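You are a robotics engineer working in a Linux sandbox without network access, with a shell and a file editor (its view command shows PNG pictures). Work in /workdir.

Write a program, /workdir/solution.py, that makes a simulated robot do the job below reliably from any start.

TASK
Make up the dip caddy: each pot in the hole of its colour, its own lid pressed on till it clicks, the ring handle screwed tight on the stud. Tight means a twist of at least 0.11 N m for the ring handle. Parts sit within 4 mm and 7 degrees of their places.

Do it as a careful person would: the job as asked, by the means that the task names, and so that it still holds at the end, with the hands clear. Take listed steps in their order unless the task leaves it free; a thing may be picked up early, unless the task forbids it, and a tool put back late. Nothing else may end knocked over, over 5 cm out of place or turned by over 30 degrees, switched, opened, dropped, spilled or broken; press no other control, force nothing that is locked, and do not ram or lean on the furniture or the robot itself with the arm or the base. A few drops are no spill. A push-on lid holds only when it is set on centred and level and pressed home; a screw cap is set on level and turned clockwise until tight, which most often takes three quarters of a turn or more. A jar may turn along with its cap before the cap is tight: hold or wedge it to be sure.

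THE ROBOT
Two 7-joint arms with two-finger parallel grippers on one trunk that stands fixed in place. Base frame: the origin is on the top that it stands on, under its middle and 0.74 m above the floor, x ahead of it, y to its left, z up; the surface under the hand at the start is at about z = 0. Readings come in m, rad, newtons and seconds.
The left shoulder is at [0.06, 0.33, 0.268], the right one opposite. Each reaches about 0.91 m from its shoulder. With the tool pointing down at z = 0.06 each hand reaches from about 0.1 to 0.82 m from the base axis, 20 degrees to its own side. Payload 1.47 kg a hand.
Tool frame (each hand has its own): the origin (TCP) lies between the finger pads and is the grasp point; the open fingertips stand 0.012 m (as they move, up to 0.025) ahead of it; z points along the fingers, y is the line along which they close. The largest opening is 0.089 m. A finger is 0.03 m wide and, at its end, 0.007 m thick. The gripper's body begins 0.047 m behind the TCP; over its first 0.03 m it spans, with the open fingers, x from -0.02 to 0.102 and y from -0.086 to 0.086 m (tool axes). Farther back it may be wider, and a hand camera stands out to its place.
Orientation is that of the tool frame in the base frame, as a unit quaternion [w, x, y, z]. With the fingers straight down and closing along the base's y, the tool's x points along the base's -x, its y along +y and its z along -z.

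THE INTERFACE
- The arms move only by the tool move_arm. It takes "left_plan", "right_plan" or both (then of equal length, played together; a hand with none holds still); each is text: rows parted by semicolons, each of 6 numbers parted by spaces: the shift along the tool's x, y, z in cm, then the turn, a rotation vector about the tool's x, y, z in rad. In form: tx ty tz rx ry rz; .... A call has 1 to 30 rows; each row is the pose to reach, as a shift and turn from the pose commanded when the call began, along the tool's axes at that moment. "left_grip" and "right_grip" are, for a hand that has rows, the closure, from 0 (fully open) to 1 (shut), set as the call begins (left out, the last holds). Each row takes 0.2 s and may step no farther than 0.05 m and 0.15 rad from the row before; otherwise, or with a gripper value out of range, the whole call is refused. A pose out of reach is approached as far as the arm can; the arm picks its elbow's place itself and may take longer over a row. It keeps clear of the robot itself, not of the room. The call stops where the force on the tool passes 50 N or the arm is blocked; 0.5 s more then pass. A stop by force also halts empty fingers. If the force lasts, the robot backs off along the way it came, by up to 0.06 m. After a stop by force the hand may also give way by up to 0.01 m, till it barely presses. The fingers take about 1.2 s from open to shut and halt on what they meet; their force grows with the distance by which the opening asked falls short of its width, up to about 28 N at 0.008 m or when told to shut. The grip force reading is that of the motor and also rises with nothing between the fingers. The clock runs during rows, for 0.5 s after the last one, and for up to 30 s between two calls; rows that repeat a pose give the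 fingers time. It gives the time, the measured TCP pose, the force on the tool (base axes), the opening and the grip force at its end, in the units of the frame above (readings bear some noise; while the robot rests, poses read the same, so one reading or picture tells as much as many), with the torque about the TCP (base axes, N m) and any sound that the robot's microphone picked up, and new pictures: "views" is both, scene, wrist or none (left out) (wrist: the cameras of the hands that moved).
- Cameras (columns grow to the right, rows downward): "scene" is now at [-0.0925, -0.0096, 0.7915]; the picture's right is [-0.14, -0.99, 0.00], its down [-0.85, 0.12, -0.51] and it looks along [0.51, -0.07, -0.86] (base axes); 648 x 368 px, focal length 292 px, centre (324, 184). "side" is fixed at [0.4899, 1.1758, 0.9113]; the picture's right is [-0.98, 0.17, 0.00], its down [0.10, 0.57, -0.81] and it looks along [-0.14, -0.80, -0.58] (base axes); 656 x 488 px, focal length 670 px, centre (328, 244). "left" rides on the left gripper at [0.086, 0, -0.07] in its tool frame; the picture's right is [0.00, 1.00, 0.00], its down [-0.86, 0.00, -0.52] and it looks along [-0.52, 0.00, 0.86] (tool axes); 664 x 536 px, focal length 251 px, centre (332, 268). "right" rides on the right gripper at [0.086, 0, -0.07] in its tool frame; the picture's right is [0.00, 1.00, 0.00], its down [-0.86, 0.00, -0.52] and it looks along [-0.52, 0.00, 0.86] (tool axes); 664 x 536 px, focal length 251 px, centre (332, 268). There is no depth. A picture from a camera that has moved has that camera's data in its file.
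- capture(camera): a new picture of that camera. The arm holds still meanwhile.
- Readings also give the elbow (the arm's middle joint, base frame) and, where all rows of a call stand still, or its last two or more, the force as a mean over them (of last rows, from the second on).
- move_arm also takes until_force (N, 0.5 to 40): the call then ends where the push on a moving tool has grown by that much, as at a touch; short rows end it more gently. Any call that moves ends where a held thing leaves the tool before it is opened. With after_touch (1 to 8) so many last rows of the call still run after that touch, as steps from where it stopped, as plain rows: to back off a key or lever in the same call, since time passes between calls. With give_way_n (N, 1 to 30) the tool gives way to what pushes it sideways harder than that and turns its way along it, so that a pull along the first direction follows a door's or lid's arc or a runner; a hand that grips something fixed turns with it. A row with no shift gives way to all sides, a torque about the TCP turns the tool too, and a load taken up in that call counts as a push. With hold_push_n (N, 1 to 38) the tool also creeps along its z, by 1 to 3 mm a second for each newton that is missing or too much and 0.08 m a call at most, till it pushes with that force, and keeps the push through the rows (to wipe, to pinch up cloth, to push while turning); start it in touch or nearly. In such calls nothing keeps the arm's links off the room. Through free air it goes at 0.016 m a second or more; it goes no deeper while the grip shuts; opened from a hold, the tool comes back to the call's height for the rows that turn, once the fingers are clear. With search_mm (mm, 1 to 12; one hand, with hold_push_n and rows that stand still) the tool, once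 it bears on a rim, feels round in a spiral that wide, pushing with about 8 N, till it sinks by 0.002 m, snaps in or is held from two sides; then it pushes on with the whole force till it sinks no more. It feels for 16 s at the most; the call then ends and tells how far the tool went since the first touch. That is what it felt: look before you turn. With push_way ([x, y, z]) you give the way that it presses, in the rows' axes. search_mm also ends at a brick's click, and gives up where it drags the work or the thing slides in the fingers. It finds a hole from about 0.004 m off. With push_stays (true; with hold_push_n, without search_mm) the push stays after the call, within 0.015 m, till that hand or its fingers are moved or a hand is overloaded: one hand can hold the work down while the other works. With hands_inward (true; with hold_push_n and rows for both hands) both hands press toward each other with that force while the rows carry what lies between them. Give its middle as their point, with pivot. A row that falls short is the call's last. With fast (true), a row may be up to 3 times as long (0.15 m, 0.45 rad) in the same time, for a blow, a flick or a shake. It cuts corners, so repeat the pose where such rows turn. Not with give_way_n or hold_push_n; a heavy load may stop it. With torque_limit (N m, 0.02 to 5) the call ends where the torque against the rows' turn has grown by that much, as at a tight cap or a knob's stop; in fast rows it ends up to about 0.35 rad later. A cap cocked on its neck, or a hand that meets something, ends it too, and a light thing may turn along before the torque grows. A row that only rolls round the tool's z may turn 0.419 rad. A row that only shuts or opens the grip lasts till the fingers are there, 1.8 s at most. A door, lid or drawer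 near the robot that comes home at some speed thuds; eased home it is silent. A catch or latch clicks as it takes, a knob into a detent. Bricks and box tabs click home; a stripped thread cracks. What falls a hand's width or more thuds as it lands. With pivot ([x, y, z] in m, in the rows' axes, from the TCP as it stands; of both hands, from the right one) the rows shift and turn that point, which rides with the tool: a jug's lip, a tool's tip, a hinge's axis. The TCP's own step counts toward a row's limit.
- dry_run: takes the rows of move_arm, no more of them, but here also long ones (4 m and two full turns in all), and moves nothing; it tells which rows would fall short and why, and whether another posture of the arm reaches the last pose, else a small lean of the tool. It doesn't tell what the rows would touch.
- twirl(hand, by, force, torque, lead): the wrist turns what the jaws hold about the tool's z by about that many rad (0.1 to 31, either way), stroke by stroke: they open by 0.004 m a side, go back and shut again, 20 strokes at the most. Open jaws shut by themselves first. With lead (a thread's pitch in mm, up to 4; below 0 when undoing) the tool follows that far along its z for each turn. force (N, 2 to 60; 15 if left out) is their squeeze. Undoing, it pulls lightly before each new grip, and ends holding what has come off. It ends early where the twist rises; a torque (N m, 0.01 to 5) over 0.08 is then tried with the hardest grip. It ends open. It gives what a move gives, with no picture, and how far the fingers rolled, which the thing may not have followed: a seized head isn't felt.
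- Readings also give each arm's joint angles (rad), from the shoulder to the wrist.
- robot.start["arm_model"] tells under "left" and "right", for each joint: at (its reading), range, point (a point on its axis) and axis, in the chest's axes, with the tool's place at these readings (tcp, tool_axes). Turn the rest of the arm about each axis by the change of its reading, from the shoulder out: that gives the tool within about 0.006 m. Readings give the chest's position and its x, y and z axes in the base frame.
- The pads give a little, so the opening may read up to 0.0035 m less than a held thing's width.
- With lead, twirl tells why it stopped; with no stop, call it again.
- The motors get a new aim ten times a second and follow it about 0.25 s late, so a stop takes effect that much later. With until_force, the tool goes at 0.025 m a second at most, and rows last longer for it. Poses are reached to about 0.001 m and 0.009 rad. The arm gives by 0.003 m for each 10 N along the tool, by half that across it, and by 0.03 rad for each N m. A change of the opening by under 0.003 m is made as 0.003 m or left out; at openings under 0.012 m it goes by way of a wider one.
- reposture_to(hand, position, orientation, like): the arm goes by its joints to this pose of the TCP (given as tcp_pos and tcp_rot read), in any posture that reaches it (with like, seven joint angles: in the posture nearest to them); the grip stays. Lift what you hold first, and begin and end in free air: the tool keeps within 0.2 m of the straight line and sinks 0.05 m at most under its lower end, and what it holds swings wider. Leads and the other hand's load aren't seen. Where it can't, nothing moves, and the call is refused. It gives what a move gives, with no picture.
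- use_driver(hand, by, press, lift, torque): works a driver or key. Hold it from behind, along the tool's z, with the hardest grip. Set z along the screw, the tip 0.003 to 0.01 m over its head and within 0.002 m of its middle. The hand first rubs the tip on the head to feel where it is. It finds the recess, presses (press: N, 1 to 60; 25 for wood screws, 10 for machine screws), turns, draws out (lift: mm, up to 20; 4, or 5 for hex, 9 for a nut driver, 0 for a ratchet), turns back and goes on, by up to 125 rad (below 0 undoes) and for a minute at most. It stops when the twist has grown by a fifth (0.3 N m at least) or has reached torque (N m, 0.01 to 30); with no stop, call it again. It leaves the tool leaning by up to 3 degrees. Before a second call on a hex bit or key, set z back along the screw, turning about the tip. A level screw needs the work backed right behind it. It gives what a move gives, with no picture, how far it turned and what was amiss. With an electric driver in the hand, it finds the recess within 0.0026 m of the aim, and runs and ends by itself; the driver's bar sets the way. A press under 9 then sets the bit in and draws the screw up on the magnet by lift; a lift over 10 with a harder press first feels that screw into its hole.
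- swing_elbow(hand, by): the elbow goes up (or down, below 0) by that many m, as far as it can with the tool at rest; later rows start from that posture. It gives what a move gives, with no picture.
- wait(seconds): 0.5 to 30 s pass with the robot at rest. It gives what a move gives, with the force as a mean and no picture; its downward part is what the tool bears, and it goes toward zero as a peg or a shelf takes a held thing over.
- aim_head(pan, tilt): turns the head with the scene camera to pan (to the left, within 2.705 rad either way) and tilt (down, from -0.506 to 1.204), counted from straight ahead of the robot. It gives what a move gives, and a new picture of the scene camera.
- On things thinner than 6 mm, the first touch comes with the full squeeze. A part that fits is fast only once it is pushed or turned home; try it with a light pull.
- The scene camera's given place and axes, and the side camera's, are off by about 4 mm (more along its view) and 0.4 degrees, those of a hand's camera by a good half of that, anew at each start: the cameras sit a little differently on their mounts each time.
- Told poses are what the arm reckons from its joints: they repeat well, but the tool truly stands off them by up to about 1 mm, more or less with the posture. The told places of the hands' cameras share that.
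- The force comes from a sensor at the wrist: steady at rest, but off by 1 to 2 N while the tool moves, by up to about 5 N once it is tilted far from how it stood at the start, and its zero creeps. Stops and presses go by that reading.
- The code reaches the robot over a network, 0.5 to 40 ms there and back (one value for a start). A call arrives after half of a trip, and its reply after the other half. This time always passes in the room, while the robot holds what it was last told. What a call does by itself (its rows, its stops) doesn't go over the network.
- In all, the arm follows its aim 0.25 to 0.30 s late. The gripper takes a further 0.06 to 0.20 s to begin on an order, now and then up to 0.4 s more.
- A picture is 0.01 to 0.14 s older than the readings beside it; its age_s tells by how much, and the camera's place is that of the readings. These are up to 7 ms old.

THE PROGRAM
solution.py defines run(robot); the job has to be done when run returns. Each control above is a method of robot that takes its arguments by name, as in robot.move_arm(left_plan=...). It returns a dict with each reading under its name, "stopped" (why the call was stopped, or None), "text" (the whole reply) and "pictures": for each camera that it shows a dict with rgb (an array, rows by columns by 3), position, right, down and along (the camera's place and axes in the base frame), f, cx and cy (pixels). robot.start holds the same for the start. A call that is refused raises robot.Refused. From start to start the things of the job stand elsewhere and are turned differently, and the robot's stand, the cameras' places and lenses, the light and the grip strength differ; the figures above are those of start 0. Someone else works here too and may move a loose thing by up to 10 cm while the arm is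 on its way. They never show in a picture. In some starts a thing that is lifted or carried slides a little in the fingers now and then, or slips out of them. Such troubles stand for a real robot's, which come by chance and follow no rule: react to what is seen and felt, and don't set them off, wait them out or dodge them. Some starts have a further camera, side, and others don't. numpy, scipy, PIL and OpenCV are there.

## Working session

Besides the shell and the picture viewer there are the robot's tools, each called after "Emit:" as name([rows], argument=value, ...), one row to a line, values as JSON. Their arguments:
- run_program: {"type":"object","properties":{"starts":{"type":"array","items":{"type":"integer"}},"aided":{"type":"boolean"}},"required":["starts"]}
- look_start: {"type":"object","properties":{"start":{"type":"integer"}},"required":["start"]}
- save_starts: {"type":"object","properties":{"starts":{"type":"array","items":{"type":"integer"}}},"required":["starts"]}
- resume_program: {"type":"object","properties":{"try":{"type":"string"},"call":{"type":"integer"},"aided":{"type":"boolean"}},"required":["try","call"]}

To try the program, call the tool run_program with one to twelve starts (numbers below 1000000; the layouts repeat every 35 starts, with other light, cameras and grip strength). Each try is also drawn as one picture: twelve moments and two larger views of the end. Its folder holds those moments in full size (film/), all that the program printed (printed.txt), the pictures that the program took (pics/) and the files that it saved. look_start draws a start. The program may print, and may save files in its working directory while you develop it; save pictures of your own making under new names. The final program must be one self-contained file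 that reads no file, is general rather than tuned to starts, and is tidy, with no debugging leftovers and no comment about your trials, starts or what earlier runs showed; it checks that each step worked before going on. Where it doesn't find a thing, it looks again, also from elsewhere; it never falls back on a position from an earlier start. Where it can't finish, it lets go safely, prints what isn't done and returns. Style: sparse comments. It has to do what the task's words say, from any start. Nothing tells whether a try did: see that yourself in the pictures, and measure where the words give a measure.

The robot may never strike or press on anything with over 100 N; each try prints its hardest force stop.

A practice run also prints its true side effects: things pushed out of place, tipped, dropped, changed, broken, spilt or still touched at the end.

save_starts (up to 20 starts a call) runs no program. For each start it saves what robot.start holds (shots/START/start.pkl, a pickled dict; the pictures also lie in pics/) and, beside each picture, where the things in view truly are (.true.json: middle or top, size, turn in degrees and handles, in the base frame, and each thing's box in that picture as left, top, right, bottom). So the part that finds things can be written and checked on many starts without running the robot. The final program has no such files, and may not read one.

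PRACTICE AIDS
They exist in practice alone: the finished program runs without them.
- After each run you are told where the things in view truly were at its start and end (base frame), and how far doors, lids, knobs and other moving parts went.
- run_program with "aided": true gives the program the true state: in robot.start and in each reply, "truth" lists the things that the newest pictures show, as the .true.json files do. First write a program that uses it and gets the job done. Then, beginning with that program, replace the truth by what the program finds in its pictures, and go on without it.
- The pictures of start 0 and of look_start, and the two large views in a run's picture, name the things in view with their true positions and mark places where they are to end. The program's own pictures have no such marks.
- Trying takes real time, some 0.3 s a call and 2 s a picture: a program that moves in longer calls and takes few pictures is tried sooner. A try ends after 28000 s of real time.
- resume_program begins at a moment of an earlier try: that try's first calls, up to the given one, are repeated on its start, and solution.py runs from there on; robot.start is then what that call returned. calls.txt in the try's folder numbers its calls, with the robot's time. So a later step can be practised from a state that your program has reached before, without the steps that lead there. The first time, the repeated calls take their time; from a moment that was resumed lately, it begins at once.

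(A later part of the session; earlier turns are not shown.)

View /workdir/dev/m.jpg

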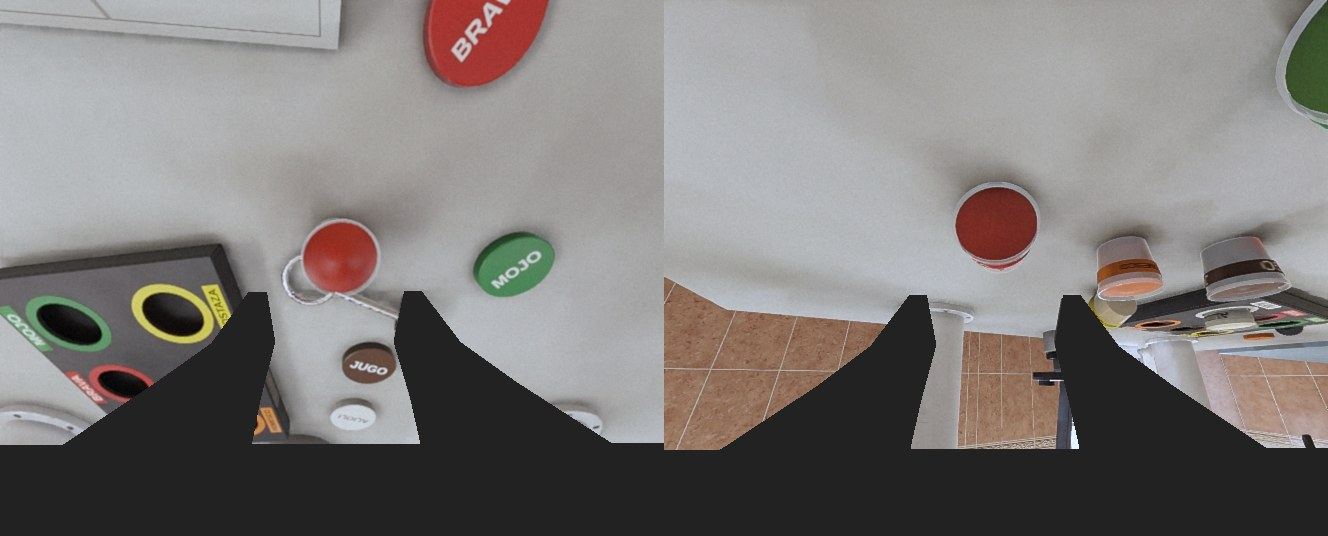

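```bash
cd /workdir && wc -l dev/src/*.py && cat dev/src/d_job.py
```

```text
  201 dev/src/a_scene.py
  675 dev/src/b_vision.py
  355 dev/src/c_motion.py
  537 dev/src/d_job.py
   60 dev/src/x_truth.py
   51 dev/src/y_debug.py
   88 dev/src/z_log.py
 1967 total


# Openings of the fingers, m: before the grip, on the thing, and as asked for in the grip.
OPENINGS = {"pot": (0.063, 0.048, 0.0445), "lid": (0.070, 0.055, 0.048),
            "shaft": (0.046, 0.008, 0.0), "ring": (0.04, 0.006, 0.0)}
# Ways to take a lying part so that it can be stood up, degrees: the heading less its yaw, and the pitch.
STANDING_UP = {"handle": [(180, 48), (180, 55)], "pot": [(180, 48), (180, 55), (0, -35), (0, -28)]}
# How much too high a part may come to rest and still be in its seat.
SEATED = {"pot": 0.005, "lid": 0.0028, "handle": 0.003}
PRESS_OPENING, PRESS_LIMIT = 0.016, 42.0
THREAD_PITCH, THREAD_ANGLE, TIGHT, RING_FREE = 0.00125, 6 * np.pi, 0.25, 0.066


@dataclass
class Grasp:
    arm: Arm
    state: np.ndarray
    put_pitch: float
    hold: str

    @property
    def opening(self):
        return OPENINGS[self.hold][0]


class Job:
    def __init__(self, robot):
        self.link = Link(robot)
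        self.scene = Scene()
        self.arms = [Arm(name, self.link, self.scene) for name in SHOULDERS]
        self.eyes = Eyes(self.link, self.scene)
        self.viewpoints = itertools.cycle([(0.27, 0.0, 0.0), (0.42, 0.4, 0.4), (0.34, -0.25, -0.4)])
        self.worker, self.screwed = None, 0.0

    # Looking

    def use(self, arm):
        self.worker = arm
        for other in self.arms:
            if other is not arm:
                other.park()

    def survey(self):
        """Pictures of the whole table from both hands and the head, each time from other places."""
        reach, turn, pan = next(self.viewpoints)
        pictures = []
        for arm in self.arms:
            self.use(arm)
            for bearing in (-0.9, 0.0, 0.9, 1.8):
                if arm.go(arm.from_polar([reach, arm.side * (bearing + turn), 0.36, 0, 0.2])):
                    pictures.append(self.eyes.look(arm))
            arm.park()
        return pictures + [self.eyes.look_down(pan)]

    def view_caddy(self, arm):
        """Close pictures of the caddy from three sides."""
        self.use(arm)
        pictures = []
        for twist, height in ((-1.6, 0.15), (0.0, 0.11), (1.6, 0.17), (-0.8, 0.22), (0.8, 0.22)):
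            heading = arm.bearing(self.scene.caddy) + arm.side * twist
            polar = arm.to_polar(np.r_[self.scene.caddy[:2] - 0.04 * unit(heading)[:2], height, heading, 0])
            polar[0] = np.clip(polar[0], 0.26, 0.62)
            goal = arm.from_polar(polar)
            if len(pictures) < 3 and arm.clearance(goal) > 0.015 and arm.go(goal):
                pictures.append(self.eyes.look(arm))
        return pictures

    def get_bearings(self):
        """Finds the caddy, sets the cameras right by it, and then finds the parts."""
        for arm in self.arms:
            arm.slide(raised(arm.state, max(0.33 - arm.position[2], 0)))
        pictures = self.survey()
        self.eyes.locate_caddy(pictures)
        self.eyes.locate_leaflet(pictures)
        for arm in self.arms[::-1]:
            pictures = self.view_caddy(arm) + pictures
            self.eyes.calibrate(arm.name, pictures)
        with contextlib.suppress(Trouble):
            self.eyes.calibrate("scene", pictures)
        self.eyes.locate_leaflet(pictures)
        self.eyes.read_collars(pictures)
        self.eyes.take_stock(pictures)

    def watch_caddy(self, arm):
        """A close picture over the caddy. If the caddy seems gone, the arm makes way for the head to seek it."""
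        picture, here = self.eyes.look(arm), arm.state
        if self.eyes.check_caddy(picture):
            return picture
        arm.park()
        if self.eyes.follow_caddy(self.eyes.look_down(0.0)) or not arm.go(here):
            raise Moved("the caddy is not where it was")
        return self.eyes.look(arm)

    def search(self, part):
        if part.foot is None:
            pictures = self.survey()
            self.eyes.follow_caddy(pictures[-1])
            self.eyes.take_stock(pictures)
        if part.foot is None:
            raise Trouble(f"{part} is nowhere to be seen")

    # Choosing how to take and put things

    def grasps(self, part, stand_up=False):
        if part.lying:
            ways = np.radians(STANDING_UP[part.kind]) if stand_up else itertools.product((0, np.pi), PITCHES)
            return [self.lying_grasp(arm, part, heading, pitch, stand_up * np.cos(spin) * (np.pi / 2 - part.rise))
                    for spin, pitch in ways for arm in self.arms
                    for heading in arm.headings(part.foot + part.height / 2 * part.axis, 360, part.yaw + spin)]
        if part.kind == "handle":
            return [Grasp(arm, np.r_[part.foot + HANDLE_H * UP, heading, 0], 0.0, "ring")
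                    for arm in self.arms for heading in arm.headings(part.foot, 180, part.yaw)]
        point = part.foot + UP * (0.022 if part.kind == "pot" else 0.0015)
        return [Grasp(arm, pinch_state(point, OPENINGS[part.kind][1], heading, pitch), pitch, part.kind)
                for arm in self.arms for heading in arm.headings(point) for pitch in PITCHES]

    @staticmethod
    def lying_grasp(arm, part, heading, pitch, swing):
        if part.kind == "pot":
            on_pad = np.array([0, 0, tip_ahead(2 * POT_R) - 0.011])
            return Grasp(arm, state_for(part.foot + DIP_H * part.axis, on_pad, heading, pitch), pitch + swing, "pot")
        point = part.foot + 0.049 * part.axis - 0.0075 * UP
        return Grasp(arm, pinch_state(point, OPENINGS["shaft"][1], heading, pitch), pitch + swing, "shaft")

    @staticmethod
    def rated(arm, state, margin, **hand):
        """The cost of a state: awkward for the arm, leaning or close to other things."""
        strain = arm.strain(state) + arm.strain(raised(state, HOVER))
        if np.isinf(strain):
            return np.inf
        room = arm.clearance([state, raised(state, HOVER / 2), raised(state, HOVER)], **hand)
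        return strain / 2 + 60 * max(0.012 - room, 0) if room >= margin else np.inf

    def puts(self, arm, part, targets, in_tool, pitch, spin, width):
        """States that set a held part on one of the targets (foot, yaw or None), each with its cost."""
        options = []
        for rank, (target, yaw) in enumerate(targets):
            step = 20 if yaw is None else 360 if part.lying else 180
            for heading in arm.headings(target, step, (yaw or 0) + spin):
                state = state_for(target, in_tool, heading, pitch)
                cost = self.rated(arm, state, 0.001, width=width, skip=(part, self.scene.pots.get(part.colour)),
                                  load=np.zeros((0, 4)))
                if np.isfinite(cost):
                    options.append((cost + 0.1 * rank, state, target))
        return sorted(options, key=lambda option: option[0])

    def free_spots(self, near, goal, room):
        """Bare places on the table, handy for the arm that works best at goal and close to near."""
        worker = min(self.arms, key=lambda arm: arm.strain(np.r_[goal[:2], 0.1, arm.bearing(goal), 0]))
        grid = np.mgrid[0.12:0.6:0.02, -0.5:0.51:0.02].reshape(2, -1).T + (0, self.scene.caddy[1])
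        spots = np.c_[grid, np.zeros(len(grid))]
        gap = np.minimum(self.scene.gap(spots - UP), self.scene.furniture_gap(spots) - 0.02)
        reaches = np.array([np.hypot(*(grid - shoulder[:2]).T) for shoulder in (*SHOULDERS.values(), np.zeros(2))])
        reach = np.hypot(*(grid - worker.shoulder[:2]).T)
        cost = (np.hypot(*(grid - near[:2]).T) + np.hypot(*(grid - goal[:2]).T)
                + 10 * (np.maximum(room - gap, 0) + np.maximum(0.27 - reaches.min(0), 0) + np.maximum(reach - 0.52, 0)))
        chosen = []
        for index in np.argsort(cost):
            if gap[index] > room - 0.025 and 0.22 < reach[index] < 0.64 and len(chosen) < 8 \
                    and all(np.linalg.norm(spots[index] - other) > 0.08 for other in chosen):
                chosen.append(spots[index])
        return chosen

    # Taking and putting

    def pick(self, part, targets, stand_up=False):
        """Takes a part in a way that lets it be put on one of the targets; gives the arm, or None."""
        options, put_costs = [], {}
        for grasp in self.grasps(part, stand_up):
            arm, width = grasp.arm, grasp.opening
            cost = self.rated(arm, grasp.state, 0.003, width=width, skip=(part,))
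            cost += 2.5 * max(abs(grasp.state[4]), abs(grasp.put_pitch))
            spin = np.pi * (part.lying and np.cos(grasp.state[3] - part.yaw) < 0)
            key = arm, grasp.state[4], spin
            if np.isfinite(cost) and key not in put_costs:
                in_tool = (part.foot - grasp.state[:3]) @ frame(grasp.state)
                put_costs[key] = self.puts(arm, part, targets, in_tool, grasp.put_pitch, spin, width)
            if np.isfinite(cost) and put_costs[key]:
                options.append((cost + put_costs[key][0][0] + 0.15 * arm.parked, grasp, put_costs[key]))
        options.sort(key=lambda option: option[0])
        for arm in dict.fromkeys(grasp.arm for _, grasp, _ in options):
            self.use(arm)
            for count in (8, 60):
                for _, grasp, puts in [option for option in options if option[1].arm is arm][:count]:
                    if self.approach(part, grasp, puts):
                        self.grab(part, grasp)
                        return arm
                arm.reset()
        return None

    def approach(self, part, grasp, puts):
        """Goes over a grasp, provided that the part can be carried from there to one of the puts."""
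        arm, opening = grasp.arm, grasp.opening
        puts = [put for _, put, _ in puts if tuple(np.round(put, 3)) not in arm.hopeless]
        hover, spheres = raised(grasp.state, HOVER), part.spheres()
        down = between(hover, grasp.state, 0.01)
        path = arm.plan(hover, then=[down], width=opening) if puts else None
        if path is None:
            return False
        load = np.c_[(spheres[:, :3] - grasp.state[:3]) @ frame(grasp.state), spheres[:, 3]]
        if all(arm.plan(self.over(put), then=[between(self.over(put), put, 0.01)], start=hover,
                        after=[path, down, hover[None]], width=opening, skip=(part,), load=load) is None
               for put in puts[:10:2]):
            return False
        if abs(arm.width - opening) > 0.003:
            arm.grip(opening)
        return arm.go(hover, path=path)

    def grab(self, part, grasp):
        """Looks at the part from above the grasp, goes down, shuts the fingers and lifts it."""
        arm, (_, size, squeeze) = grasp.arm, OPENINGS[grasp.hold]
        before, yaw = part.foot, part.yaw
        if not self.eyes.find(part, self.eyes.look(arm)):
            arm.failures.append(grasp.state)
            raise Moved(f"{part} is not below the hand")
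        spin = wrap(part.yaw - yaw)
        if np.linalg.norm(part.foot - before) > 0.01 or abs(spin) > 0.3:
            raise Moved(f"{part} is not where it was")
        state = np.r_[part.foot[:2] + turned(grasp.state[:2] - before[:2], spin),
                      grasp.state[2] + part.foot[2] - before[2], grasp.state[3] + spin, grasp.state[4]]
        fits = arm.clearance(state, skip=(part,)) > 0.0015 and not (arm.lower(state, 4.0) and arm.misses(state, 0.002))
        if not fits or abs(arm.grip(squeeze) - size) > 0.0025:
            arm.failures.append(state)
            arm.grip(grasp.opening)
            raise Moved(f"the fingers did not {'shut on' if fits else 'get round'} {part}")
        arm.take(part, grasp.put_pitch)
        arm.slide(raised(state, HOVER))

    @staticmethod
    def over(put):
        return raised(put, 0.05)

    def carry(self, arm, targets):
        """Brings the load over one of the targets, and tells which."""
        part = arm.load
        puts = self.puts(arm, part, targets, arm.load_foot, arm.load_pitch, arm.load_spin, arm.width + 0.014)
        puts.sort(key=lambda put: put[0] + 0.1 * abs(arm.to_polar(put[1])[3] - arm.to_polar(arm.state)[3]))
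        for _, put, target in puts[:40]:
            if arm.go(self.over(put), then=[between(self.over(put), put, 0.01)]):
                return target
        raise Trouble(f"no way to carry {part} to its place")

    def settle(self, arm, target, through=None):
        """Sets the load into its seat at target(); where it lands too high, tries again a little to the side."""
        self.carry(arm, [(target(), through and through())])
        self.watch_caddy(arm)
        part, state = arm.load, state_for(target(), arm.load_foot, arm.state[3], arm.load_pitch)
        if part.kind == "handle":
            state = self.pass_lids(arm, state)
        for hop in (*np.zeros((2, 3)), *0.0028 * unit(state[3] + np.radians([0, 180, 60, 240, 120, 300]))):
            touched = arm.lower(shifted(state, hop - 0.006 * UP), 3.0, gently=0.027)
            self.trace(f"{part.kind} down", arm, arm.position[2] - state[2])
            if not touched:
                break
            if arm.position[2] < state[2] + SEATED[part.kind]:
                return
            arm.slide(raised(arm.state, 0.004))
            if part.kind == "pot":
                self.eyes.look(arm)
                if not arm.load_seen:
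                    break
                state = state_for(target(), arm.load_foot, *state[3:])
        arm.slide(self.over(state))
        raise Trouble(f"{part} does not go into its place")

    def pass_lids(self, arm, seat):
        """Brings the knob over the stud from beside it, as it barely fits between the lids, and gives its seat anew.

        The knob does not show on the dark caddy, so it touches down first to feel how the ring sits in the fingers.
        """
        entries = [shifted(seat, side * 0.04 * unit(seat[3]) + (CADDY_TOP - KNOB_RESTING) * UP) for side in (1, -1)]
        entry = min(entries, key=lambda entry: bool(arm.rehearse(between(arm.state, entry, 0.01))))
        if not arm.lower(raised(entry, -0.008), 3.0, gently=0.024) or arm.position[2] > entry[2] + 0.008:
            arm.slide(self.over(entry))
            raise Moved(f"{arm.load} has slid in the fingers")
        slid = arm.position[2] - entry[2]
        self.trace("handle felt", arm, slid)
        arm.load_foot -= slid * UP @ arm.axes
        over = raised(seat, slid + STUD_TOP - KNOB_RESTING + 0.0045)
        arm.follow(np.vstack([between(arm.state, np.r_[entry[:2], over[2:]], 0.02),
                              between(np.r_[entry[:2], over[2:]], over, 0.0025)]))
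        return raised(seat, slid)

    @staticmethod
    def let_go(arm, opening, rise=HOVER):
        part = arm.load
        part.foot = arm.position + arm.axes @ arm.load_foot
        arm.forget_load()
        arm.grip(opening)
        arm.slide(raised(arm.state, rise))

    def set_on_table(self, arm, targets):
        part = arm.load
        spot = self.carry(arm, targets)
        self.eyes.look(arm)
        heading = arm.state[3]
        state = state_for(spot, arm.load_foot, heading, arm.load_pitch)
        if not arm.lower(raised(state, -0.012), 2.5) or arm.position[2] > state[2] + 0.014:
            raise Trouble(f"{part} did not come down on the table")
        if part.kind == "handle" and not part.lying:
            part.yaw = heading + np.pi / 2
            self.let_go(arm, 0.075, 0.11)
        else:
            part.yaw = heading - arm.load_spin
            self.let_go(arm, max(arm.width + 0.014, 0.03))
        part.foot[2] = spot[2]

    def fetch(self, part, target, through=None):
        """Takes a part for a place on the caddy, by way of the table where no arm can do it at once."""
        for _ in range(8):
            try:
                self.withdraw()
                self.search(part)
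                if part.lying:
                    self.stand_up(part)
                    continue
                # What comes off the caddy may be askew, and is levelled on the table first.
                arm = not self.scene.on_caddy(part.foot) and self.pick(part, [(target(), through and through())])
                if arm:
                    return arm
                spots = [(spot, None) for spot in self.free_spots(part.foot, target(), 0.075)]
                arm = self.pick(part, spots)
                if arm is None:
                    raise Trouble(f"no hand can take {part}")
                self.set_on_table(arm, spots)
            except (Moved, Blocked) as trouble:
                self.note(trouble)
        raise Trouble(f"{part} could not be taken")

    def stand_up(self, part):
        """Stands a lying part on its foot, after laying it somewhere better if need be."""
        targets = [(spot, None) for spot in self.free_spots(part.foot, self.scene.caddy, 0.08)]
        arm = self.pick(part, targets, stand_up=True)
        if arm:
            part.lying = False
            return self.set_on_table(arm, targets)
        options, spots = [], self.free_spots(part.foot, self.scene.caddy, 0.09)
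        for spot, yaw in itertools.product(spots, np.radians(range(0, 360, 30))):
            laid = replace(part, foot=spot - part.height / 2 * unit(yaw) + part.foot[2] * UP, yaw=yaw)
            cost = min(self.rated(grasp.arm, grasp.state, 0.012, width=grasp.opening, skip=(part,))
                       for grasp in self.grasps(laid, stand_up=True))
            if np.isfinite(cost):
                options.append((cost + np.linalg.norm(spot - part.foot), laid.foot, yaw))
        targets = [option[1:] for option in sorted(options, key=lambda option: option[0])[:12]]
        arm = self.pick(part, targets)
        if arm is None:
            raise Trouble(f"no hand can take {part}")
        self.set_on_table(arm, targets)

    # The three kinds of step

    def seat_pot(self, pot):
        def target():
            # The middle pots go a little outward, to leave the knob room between their lids.
            local = self.scene.holes[pot.colour]
            return to_world(self.scene.caddy, local * (1.025 if local[1] == 0 else 1), HOLE_FLOOR)

        self.search(pot)
        if self.scene.in_place(pot):
            pot.done = True
            return
        arm = self.fetch(pot, target)
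        self.settle(arm, target)
        self.let_go(arm, 0.06, 0.05)
        pot.foot[2] = HOLE_FLOOR
        pot.done = self.eyes.find(pot, self.watch_caddy(arm)) and self.scene.in_place(pot)
        if not pot.done:
            raise Trouble(f"{pot} does not sit in its hole")

    def close_pot(self, lid):
        pot = self.scene.pots[lid.colour]

        def target():
            return np.r_[pot.foot[:2], LID_RESTING]

        heard = len(self.link.sounds)
        arm = self.fetch(lid, target)
        self.settle(arm, target)
        self.let_go(arm, 0.068, 0.04)
        lid.foot[2] = LID_RESTING
        self.press(lid, heard)

    def press(self, lid, heard):
        top = lid.foot + LID_H * UP
        options = []
        for arm in self.arms:
            for heading, pitch in itertools.product(arm.headings(top, through=arm.state[3]), PITCHES[:5]):
                state = pinch_state(top, PRESS_OPENING, heading, pitch)
                cost = self.rated(arm, state, 0.003, width=PRESS_OPENING, skip=(lid, self.scene.pots[lid.colour]))
                options.append((cost + 3 * abs(pitch) + 0.5 * arm.parked + 0.3 * min(abs(heading - arm.state[3]), 1),
                                arm, state))
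        for cost, arm, state in sorted(options, key=lambda option: option[0])[:40]:
            self.use(arm)
            above = raised(state, 0.035)
            if np.isfinite(cost) and arm.go(above, then=[between(above, raised(state, -0.004), 0.01)]):
                break
        else:
            raise Trouble(f"no hand can press {lid}")
        if not (self.eyes.find(lid, self.watch_caddy(arm)) and self.scene.in_place(lid)):
            raise Trouble(f"{lid} is not on its pot")
        arm.grip(PRESS_OPENING)
        state = pinch_state(np.r_[lid.foot[:2], LID_RESTING + LID_H], PRESS_OPENING, *state[3:])
        rest = arm.read("force")
        arm.lower(raised(state, -0.006), 4.0)
        self.trace("press touch", arm, arm.position[2] - state[2])
        if arm.position[2] > state[2] + SEATED["lid"]:
            raise Trouble(f"{lid} lies askew on its pot")
        pushed = np.zeros(3)
        for _ in range(16):
            force = arm.read("force") - rest
            if self.snapped(heard) or force[2] > PRESS_LIMIT - 3:
                break
            step = np.r_[0.00015 * force[:2], -min(0.0025, (PRESS_LIMIT - force[2]) * 0.0004)]
            pushed += step
            if arm.nudge(step):
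                pushed[:] = 0
                break
        self.trace("pressed", arm, arm.position[2] - state[2])
        lid.done = self.snapped(heard)
        lid.foot[2] = LID_HOME if lid.done else LID_RESTING
        arm.nudge(0.001 * UP - pushed)
        arm.slide(raised(state, 0.035))
        if not lid.done:
            raise Trouble(f"{lid} did not click")

    def snapped(self, since):
        return any("snap" in sound or "click" in sound for sound in self.link.sounds[since:])

    def mount_handle(self, handle):
        def target():
            return np.r_[self.scene.caddy[:2], KNOB_RESTING]

        def lengthwise():
            return self.scene.caddy[2] + np.pi / 2

        if self.scene.in_place(handle):
            arm = self.worker
            if not any(arm.go(raised(grasp.state, HOVER)) for grasp in self.grasps(handle) if grasp.arm is arm):
                raise Trouble(f"no way back to {handle}")
        else:
            arm = self.fetch(handle, target, lengthwise)
            self.eyes.look(arm)
            self.settle(arm, target, lengthwise)
            arm.forget_load()
            handle.foot, handle.yaw, self.screwed = target(), arm.state[3], 0.0
        try:
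            self.screw(arm, handle)
        finally:
            arm.grip(RING_FREE)
            arm.slide(raised(arm.state, 0.05))

    def screw(self, arm, handle):
        if not any(self.half_turn(arm, handle, 1) for _ in range(9)):
            self.screwed = min(self.screwed, THREAD_ANGLE)
            raise Trouble(f"{handle} turns without getting tight")
        if self.screwed < THREAD_ANGLE / 2:
            for _ in range(int(self.screwed / np.pi) + 2):
                self.half_turn(arm, handle, -1)
            self.screwed = 0.0
            raise Trouble(f"{handle} jammed on the thread and was undone")
        for _ in range(40):
            arm.twist(0.012, rest=1)
            handle.yaw = arm.state[3]
            self.trace("tighten", arm, arm.read("moment")[2])
            if arm.read("moment")[2] > TIGHT:
                handle.done = True
                return
        raise Trouble(f"{handle} does not get tight")

    def half_turn(self, arm, handle, way):
        """Takes the ring anew, centred over the stud, and turns it clockwise (way 1) or back; tells if it resisted."""
        top = handle.foot + UP * (HANDLE_H - THREAD_PITCH * np.clip(self.screwed, 0, THREAD_ANGLE) / (2 * np.pi))
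        end = arm.bearing(top) - way * np.pi / 2
        start = end + way * ((way * (handle.yaw - end) - 0.4) % np.pi + 0.4)
        arm.grip(RING_FREE)
        arm.slide(np.r_[top, arm.state[3], 0])
        arm.twist(arm.state[3] - start, step=0.35)
        arm.slide(np.r_[top, start, 0])
        if abs(arm.grip(0) - OPENINGS["ring"][1]) > 0.0025:
            handle.foot = None if self.screwed < 1 else handle.foot
            raise Moved(f"the fingers did not shut on {handle}")
        stopped = arm.twist(start - end, hold_push_n=4, torque_limit=0.12 if way > 0 else 2 * TIGHT)
        handle.yaw = arm.state[3]
        self.screwed += start - handle.yaw
        self.trace(f"stroke {self.screwed:.2f} {stopped}", arm, arm.position[2] - top[2])
        if stopped and "torque" not in stopped:
            raise Blocked(f"the {arm.name} hand could not turn: {stopped}")
        return bool(stopped)

    # The whole job

    def note(self, trouble):
        print(f"{self.link.readings['clock']:.0f} s: {trouble}")

    def trace(self, *what):
        pass

    def withdraw(self, afresh=False):
        """Sets down what a hand still holds and lifts the hands clear."""
        for arm in sorted(self.arms, key=lambda arm: arm.parked):
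            if arm.load is not None:
                self.set_on_table(arm, [(spot, None) for spot in self.free_spots(arm.position, self.scene.caddy, 0.06)])
            if arm.position[2] < 0.085:
                arm.slide(raised(arm.state, 0.1 - arm.position[2]))
            if afresh or arm.read("joint angles")[5] < 0:
                arm.reset()

    def attempt(self, step, *parts):
        """Tries a step twice at most, and tells whether it worked."""
        for again in (False, True):
            try:
                self.withdraw(afresh=again)
                step(*parts)
                return True
            except (Trouble, ValueError, cv2.error) as trouble:
                self.note(trouble)
        return False

    def work_through(self, step, parts):
        for part in parts * 3:
            if not part.done:
                self.attempt(step, part)

    def run(self):
        scene = self.scene
        if self.attempt(self.get_bearings) or self.attempt(self.get_bearings):
            self.work_through(self.seat_pot, list(scene.pots.values()))
            self.work_through(self.close_pot, [scene.lids[pot.colour] for pot in scene.pots.values() if pot.done])
            self.work_through(self.mount_handle, [scene.handle])
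        for arm in self.arms:
            self.attempt(arm.park)
        left = [str(part) for part in scene.parts if not part.done]
        print("Not done: " + ", ".join(left) if left else "The caddy is made up.")


def run(robot):
    Job(robot).run()
```

```bash
cd /workdir && cat dev/src/c_motion.py
```

```text
# A state of a hand is (x, y, z, heading, pitch): the fingers close along a level line, the camera
# stands out towards the heading, and a positive pitch tips the fingers towards the heading.
PITCHES = np.radians([0, -12, 12, -24, 24, 36, 48])
HOVER = 0.06
WRIST, WRIST_OFFSET = 0.247, 0.076
PARKED_JOINTS = [-1.4, 0.14, 0.0, 1.74, 0.0, 1.26, 0.0]


def frame(state):
    """The tool's axes as columns, for one state or for rows of them."""
    heading, pitch = np.asarray(state)[..., 3], np.asarray(state)[..., 4, None]
    ahead = unit(heading)
    return np.stack([ahead * np.cos(pitch) + UP * np.sin(pitch), unit(heading - np.pi / 2),
                     ahead * np.sin(pitch) - UP * np.cos(pitch)], -1)


def state_for(point, in_tool, heading, pitch):
    """The state that brings a point of the tool frame to a point of the base frame."""
    state = np.array([0, 0, 0, heading, pitch], float)
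    state[:3] = point - frame(state) @ in_tool
    return state


def shifted(state, shift):
    return state + np.r_[shift, 0, 0]


def raised(state, height):
    return shifted(state, UP * height)


def tip_ahead(width):
    return np.interp(width, [0.01, 0.03, 0.05, 0.06, 0.075, 0.089], [0.025, 0.0245, 0.0225, 0.0207, 0.017, 0.012])


def pinch_state(point, width, heading, pitch):
    """Fingers shut to width on an upright thing, with their lowest edge as high as point."""
    slope = abs(np.sin(pitch))
    inset = min(0.015, 0.0015 / max(slope, 1e-6))
    on_tip = np.array([-np.sign(pitch) * (0.015 - inset), 0, tip_ahead(width)])
    return state_for(point + UP * inset * slope, on_tip, heading, pitch)


def hand_spheres(width):
    """The fingers, and the rest of the hand, as rows of x, y, z, radius in the tool frame."""
    tip, half = tip_ahead(width), width / 2
    fingers = [(x, side * (half + thick), tip - back, 0) for x in np.linspace(-0.015, 0.015, 5) for side in (-1, 1)
               for back, thick in ((0, 0), (0, 0.007), (0.014, 0.013), (0.038, 0.028))]
    body = [(x, y, z, 0) for x in (-0.02, 0.02) for y in (half + 0.042) * np.linspace(-1, 1, 7)
            for z in (-0.047, -0.077)]
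    body += [(x, y, z, 0) for x in (0.05, 0.076, 0.102) for y in (-0.025, 0, 0.025) for z in (-0.047, -0.075, -0.1)]
    body += [(-0.057, y, z, 0) for y in (-0.022, 0, 0.022) for z in (-0.079, -0.118)]
    body += [(0, y, -0.11, 0.04) for y in (-0.025, 0.025)] + [(0, 0, z, 0.05) for z in (-0.16, -0.21, -0.26)]
    return np.array(fingers), np.array(body)


def between(start, end, step, turn=0.12):
    """States from just after start to end along a straight line."""
    count = max(np.linalg.norm(end[:3] - start[:3]) / step, np.linalg.norm(end[3:] - start[3:]) / turn, 1)
    return np.linspace(start, end, int(np.ceil(count)) + 1)[1:]


def thinned(start, path, step, turn):
    """As few states of a dense path as keep the steps within the limits and the corners in place."""
    path = np.vstack([start, path])
    kept, last = [], 0
    for i in range(1, len(path) - 1):
        way = path[i + 1] - path[last]
        share = (i - last) / (i + 1 - last)
        bend = np.linalg.norm(np.cross(path[i, :3] - path[last, :3], way[:3])) / (np.linalg.norm(way[:3]) + 1e-9)
        if np.linalg.norm(way[:3]) > step or np.linalg.norm(way[3:]) > turn or bend * share > 0.003:
            kept.append(i)
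            last = i
    return path[kept + [len(path) - 1]]


class Link:
    """The robot with its newest readings and the sounds heard."""

    def __init__(self, robot):
        self.robot = robot
        self.readings = dict(robot.start)
        self.sounds = []

    def call(self, control, **arguments):
        try:
            reply = getattr(self.robot, control)(**arguments)
        except self.robot.Refused as refusal:
            raise Trouble(f"{control} was refused: {refusal}") from refusal
        self.readings.update(reply)
        if reply.get("heard"):
            self.sounds.append(str(reply["heard"]))
        return reply


class Arm:
    def __init__(self, name, link, scene):
        self.name, self.link, self.scene = name, link, scene
        self.side = 1 if name == "left" else -1
        self.shoulder = SHOULDERS[name]
        self.load = self.load_foot = None
        self.load_seen = False
        self.load_pitch = self.load_spin = self.width_asked = 0.0
        self.load_spheres = np.zeros((0, 4))
        self.parked = False
        self.hopeless = set()
        self.failures = []
        self.heading = self.bearing(self.position) + self.side * self.read("joint angles")[6]

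    def read(self, what):
        return np.array(self.link.readings[f"{self.name}_{what}"], float)

    @property
    def position(self):
        return self.read("tcp_pos")

    @property
    def axes(self):
        return Rotation.from_quat(np.roll(self.read("tcp_rot"), -1)).as_matrix()

    @property
    def width(self):
        return float(self.read("width"))

    @property
    def state(self):
        axes = self.axes
        heading = self.heading + wrap(np.arctan2(axes[0, 1], -axes[1, 1]) - self.heading)
        return np.r_[self.position, heading, np.arctan2(axes[:, 2] @ unit(heading), -axes[2, 2])]

    def bearing(self, point):
        return np.arctan2(point[1] - self.shoulder[1], point[0] - self.shoulder[0])

    def to_polar(self, state):
        bearing = self.bearing(state)
        return np.array([np.hypot(*(state[:2] - self.shoulder[:2])), bearing, state[2], state[3] - bearing, state[4]])

    def from_polar(self, polar):
        reach, bearing, z, twist, pitch = np.asarray(polar).T
        return np.stack([self.shoulder[0] + reach * np.cos(bearing), self.shoulder[1] + reach * np.sin(bearing),
                         z, bearing + twist, pitch], -1)

    def headings(self, point, step=15, through=0.0):
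        """Headings that the wrist's range allows over a point."""
        bearing = self.bearing(point)
        twists = wrap(through - bearing) + np.radians(np.arange(-360, 361, step))
        return bearing + twists[np.abs(twists) <= np.radians(200)]

    def strain(self, state):
        """How awkward a state is for the arm; infinite where it is out of reach."""
        wrist = state[:3] - WRIST * frame(state)[:, 2]
        near, far = np.hypot(*(wrist - self.shoulder)[:2]), np.linalg.norm(wrist - self.shoulder)
        other = np.hypot(*(wrist - self.shoulder * (1, -1, 1))[:2])
        if near < 0.188 or far > 0.715 or other < 0.14:
            return np.inf
        twist = abs(state[3] - self.bearing(state))
        failures = sum(np.hypot(*(state - failed)[:2]) < 0.025 and abs(state[3] - failed[3]) < 0.6
                       for failed in self.failures)
        return (0.15 * twist + 1.2 * max(twist - 2.0, 0) + failures
                + 8 * (max(0.24 - near, 0) + max(far - 0.58, 0) + max(0.24 - other, 0)))

    def clearance(self, path, width=None, skip=(), load=None):
        """The least distance between the arm and the room along a path."""
        path = np.atleast_2d(path)
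        fingers, body = hand_spheres(self.width if width is None else width)
        spheres = np.vstack([body, fingers, self.load_spheres if load is None else load])
        axes = frame(path)
        points = path[:, None, :3] + np.einsum("nij,kj->nki", axes, spheres[:, :3])
        wrist = path[:, :3] - WRIST * axes[:, :, 2]
        inward = self.shoulder + 0.15 * UP - wrist
        inward /= np.linalg.norm(inward, axis=1, keepdims=True)
        forearm = wrist[:, None] + inward[:, None] * np.array([WRIST_OFFSET, 0.15, 0.23])[:, None]
        folded = self.read("joint angles")[5] < 0
        return min((self.scene.gap(points, skip) - spheres[:, 3]).min(),
                   (points[:, :len(body), 2] - body[:, 3]).min() - 0.005,
                   self.scene.furniture_gap(wrist).min() - 0.05 - folded * WRIST_OFFSET,
                   self.scene.furniture_gap(forearm).min() - 0.06, forearm[..., 2].min() - 0.07)

    def routes(self, start, goal, width=None, skip=(), load=None):
        """Paths that swing round the arm's column and keep clear of the room, the short ones first."""
        margin = min(0.01, *(self.clearance(end, width, skip, load) - 0.002 for end in (start, goal)))
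        a, b = self.to_polar(start), self.to_polar(goal)
        paths = []
        for level, hub in itertools.product((0, 0.12, 0.17, 0.24, 0.31), (None, 0.3, 0.4, 0.22)):
            if 0 < level <= min(a[2], b[2]):
                continue
            high = [np.r_[end[:2], max(end[2], level), end[3:]] for end in (a, b)]
            inner = [np.r_[hub, end[1:]] for end in high if hub]
            corners = [a, high[0], *inner, high[1], b]
            legs = [np.linspace(p, q, 2 + int(np.linalg.norm((q - p) * (1, 0.6, 1, 0.25, 0.25)) / 0.006))[1:]
                    for p, q in zip(corners, corners[1:]) if np.any(p != q)]
            paths.append(self.from_polar(np.vstack(legs or [b[None]])))
        for path in sorted(paths, key=len):
            if self.clearance(path[::-3], width, skip, load) >= margin:
                yield path

    def rows(self, path, lead_in=False):
        """The plan for a path; a lead-in parts the first step where the tool has been pushed askew."""
        axes, rows = self.axes, [np.zeros(6)]
        for state in path:
            turn = Rotation.from_matrix(axes.T @ frame(state)).as_rotvec()
            other = turn * (1 - 2 * np.pi / max(np.linalg.norm(turn), 1e-9))
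            turn = min(turn, other, key=lambda option: np.linalg.norm(option - rows[-1][3:]))
            rows.append(np.r_[100 * (state[:3] - self.position) @ axes, turn])
        parts = 1 + lead_in * int(max(np.linalg.norm(rows[1][:3]) / 4.9, np.linalg.norm(rows[1][3:]) / 0.145))
        rows = [*np.linspace(rows[0], rows[1], parts + 1)[1:], *rows[2:]]
        return {f"{self.name}_plan": "; ".join(" ".join(f"{value:.4f}" for value in row) for row in rows)}

    def rehearse(self, *paths):
        """What a dry run has against these paths, played one after the other; empty if nothing."""
        rows = thinned(self.state, np.vstack(paths), 0.15, 0.6)
        if len(rows) > 30:
            rows = rows[np.linspace(0, len(rows) - 1, 30).round().astype(int)]
        try:
            text = self.link.robot.dry_run(**self.rows(rows))["text"]
        except self.link.robot.Refused as refusal:
            return str(refusal)
        return text if "fall short" in text else ""

    def plan(self, goal, then=(), start=None, after=(), tries=4, **hand):
        """A path to goal from which the paths of then can be played, or None."""
        end = tuple(np.round(then[-1][-1] if then else goal, 3))
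        if end in self.hopeless:
            return None
        for path in itertools.islice(self.routes(self.state if start is None else start, goal, **hand), tries):
            objection = self.rehearse(*after, path, *then)
            if not objection:
                return path
            if "no clear posture" in objection:
                self.hopeless.add(end)
                break
        return None

    def nearest(self, path):
        turn = np.abs(wrap(path[:, 3:] - self.state[3:])).sum(1)
        return np.argmin(np.linalg.norm(path[:, :3] - self.position, axis=1) + 0.05 * turn)

    def follow(self, path, **options):
        """Plays a path and tells why it stopped early, if it did."""
        self.parked = False
        for first in range(0, len(path), 27):
            rows = path[first:first + 27]
            reply = self.link.call("move_arm", **self.rows(rows, lead_in=True), **options)
            self.heading = rows[self.nearest(rows), 3]
            self.feel_load()
            if reply["stopped"]:
                return reply["stopped"]
        return None

    def feel_load(self):
        if self.load and self.width < self.width_asked + 0.001:
            part = self.load
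            part.upset = True
            self.forget_load()
            raise Moved(f"{part} slipped out of the fingers")

    def misses(self, state, shift=0.004, turn=0.05):
        error = self.state - state
        return np.linalg.norm(error[:3]) > shift or np.abs(error[3:]).max() > turn

    def travel(self, path, retrace=True):
        """Plays a path to its end, or else goes back the way it came."""
        step, start = 0.028 if self.load else 0.042, self.state
        stopped = self.follow(thinned(start, path, step, 0.125))
        if not stopped and self.misses(path[-1]) and not self.misses(path[-1], 0.015, 0.1):
            stopped = self.follow(path[-1:])
        if stopped or self.misses(path[-1]):
            self.failures.append(path[-1])
            if retrace:
                back = np.vstack([start, path])[self.nearest(path)::-1]
                back = np.vstack([between(self.state, back[0], 0.006, 0.03), back])
                self.follow(thinned(self.state, back, step, 0.125))
            raise Blocked(f"the {self.name} hand did not get there: {stopped or 'it fell short'}")

    def slide(self, goal):
        self.travel(between(self.state, goal, 0.006, 0.03), retrace=False)

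    def go(self, goal, path=None, **planning):
        """Travels to goal if there is a way; tells whether it got there."""
        path = self.plan(goal, **planning) if path is None else path
        try:
            if path is not None:
                self.travel(path)
        except Blocked:
            return False
        return path is not None

    def lower(self, goal, force, gently=0.012):
        """Goes over goal and down to it, gently for the last stretch; tells whether it touched on the way."""
        over = np.r_[goal[:2], self.position[2], goal[3:]]
        slow = raised(goal, min(gently, over[2] - goal[2]))
        path = np.vstack([between(self.state, over, 0.005), between(over, slow, 0.005), between(slow, goal, 0.0015)])
        stopped = self.follow(path, until_force=force)
        touched = "as much as was asked" in (stopped or "")
        if not touched and (stopped or self.misses(goal)):
            self.failures.append(goal)
            raise Blocked(f"the {self.name} hand did not get down: {stopped or 'it fell short'}")
        return touched

    def nudge(self, shift):
        """A small step from the commanded pose, which keeps up a push."""
        row = " ".join(f"{value:.4f}" for value in 100 * shift @ self.axes) + " 0 0 0"
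        return self.link.call("move_arm", **{f"{self.name}_plan": row})["stopped"]

    def twist(self, angle, step=0.15, rest=0, **options):
        """Rolls the tool clockwise about its own axis, from the commanded pose."""
        turns = list(np.linspace(0, angle, int(abs(angle) / step) + 2)[1:]) + [angle] * rest
        start = self.state[3]
        plan = "; ".join(f"0 0 0 0 0 {turn:.4f}" for turn in turns)
        stopped = self.link.call("move_arm", **{f"{self.name}_plan": plan}, **options)["stopped"]
        self.heading = start - angle / 2
        return stopped

    def grip(self, width):
        self.width_asked, closure = width, float(np.clip(1 - width / 0.089, 0, 1))
        self.link.call("move_arm", **{f"{self.name}_plan": "0 0 0 0 0 0", f"{self.name}_grip": closure})
        return self.width

    def take(self, part, pitch):
        """Notes that the fingers hold a part, which is upright when the tool has this pitch."""
        spheres = part.spheres()
        self.load, self.load_pitch = part, pitch
        self.load_spin = self.state[3] - part.yaw
        self.load_foot = (part.foot - self.position) @ self.axes
        self.load_spheres = np.c_[(spheres[:, :3] - self.position) @ self.axes, spheres[:, 3]]
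        part.foot = None

    def forget_load(self):
        self.load, self.load_spheres = None, np.zeros((0, 4))

    def park(self):
        """Swings the arm out to its own side, where it leaves the table to the other arm and the head."""
        if self.parked:
            return
        places = [self.from_polar([reach, self.side * 1.4, 0.27, 0, 0]) for reach in (0.52, 0.42, 0.32)]
        if not any(self.go(place) for place in places) and not self.go(places[0], tries=20):
            if self.load or self.position[2] < 0.13:
                raise Trouble(f"the {self.name} arm finds no way out to its side")
            self.unwind(places[0])
        self.parked = True

    def unwind(self, goal):
        self.link.call("reposture_to", hand=self.name, position=goal[:3].tolist(), like=PARKED_JOINTS,
                       orientation=np.roll(Rotation.from_matrix(frame(goal)).as_quat(), 1).tolist())
        self.heading = goal[3]
        self.hopeless.clear()

    def reset(self):
        """Parks the arm in its usual posture, as rows may have wound it up or folded its wrist over."""
        with contextlib.suppress(Trouble):
            self.park()
            if np.abs(self.read("joint angles") - PARKED_JOINTS).max() > 0.9:
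                self.unwind(self.state)
```

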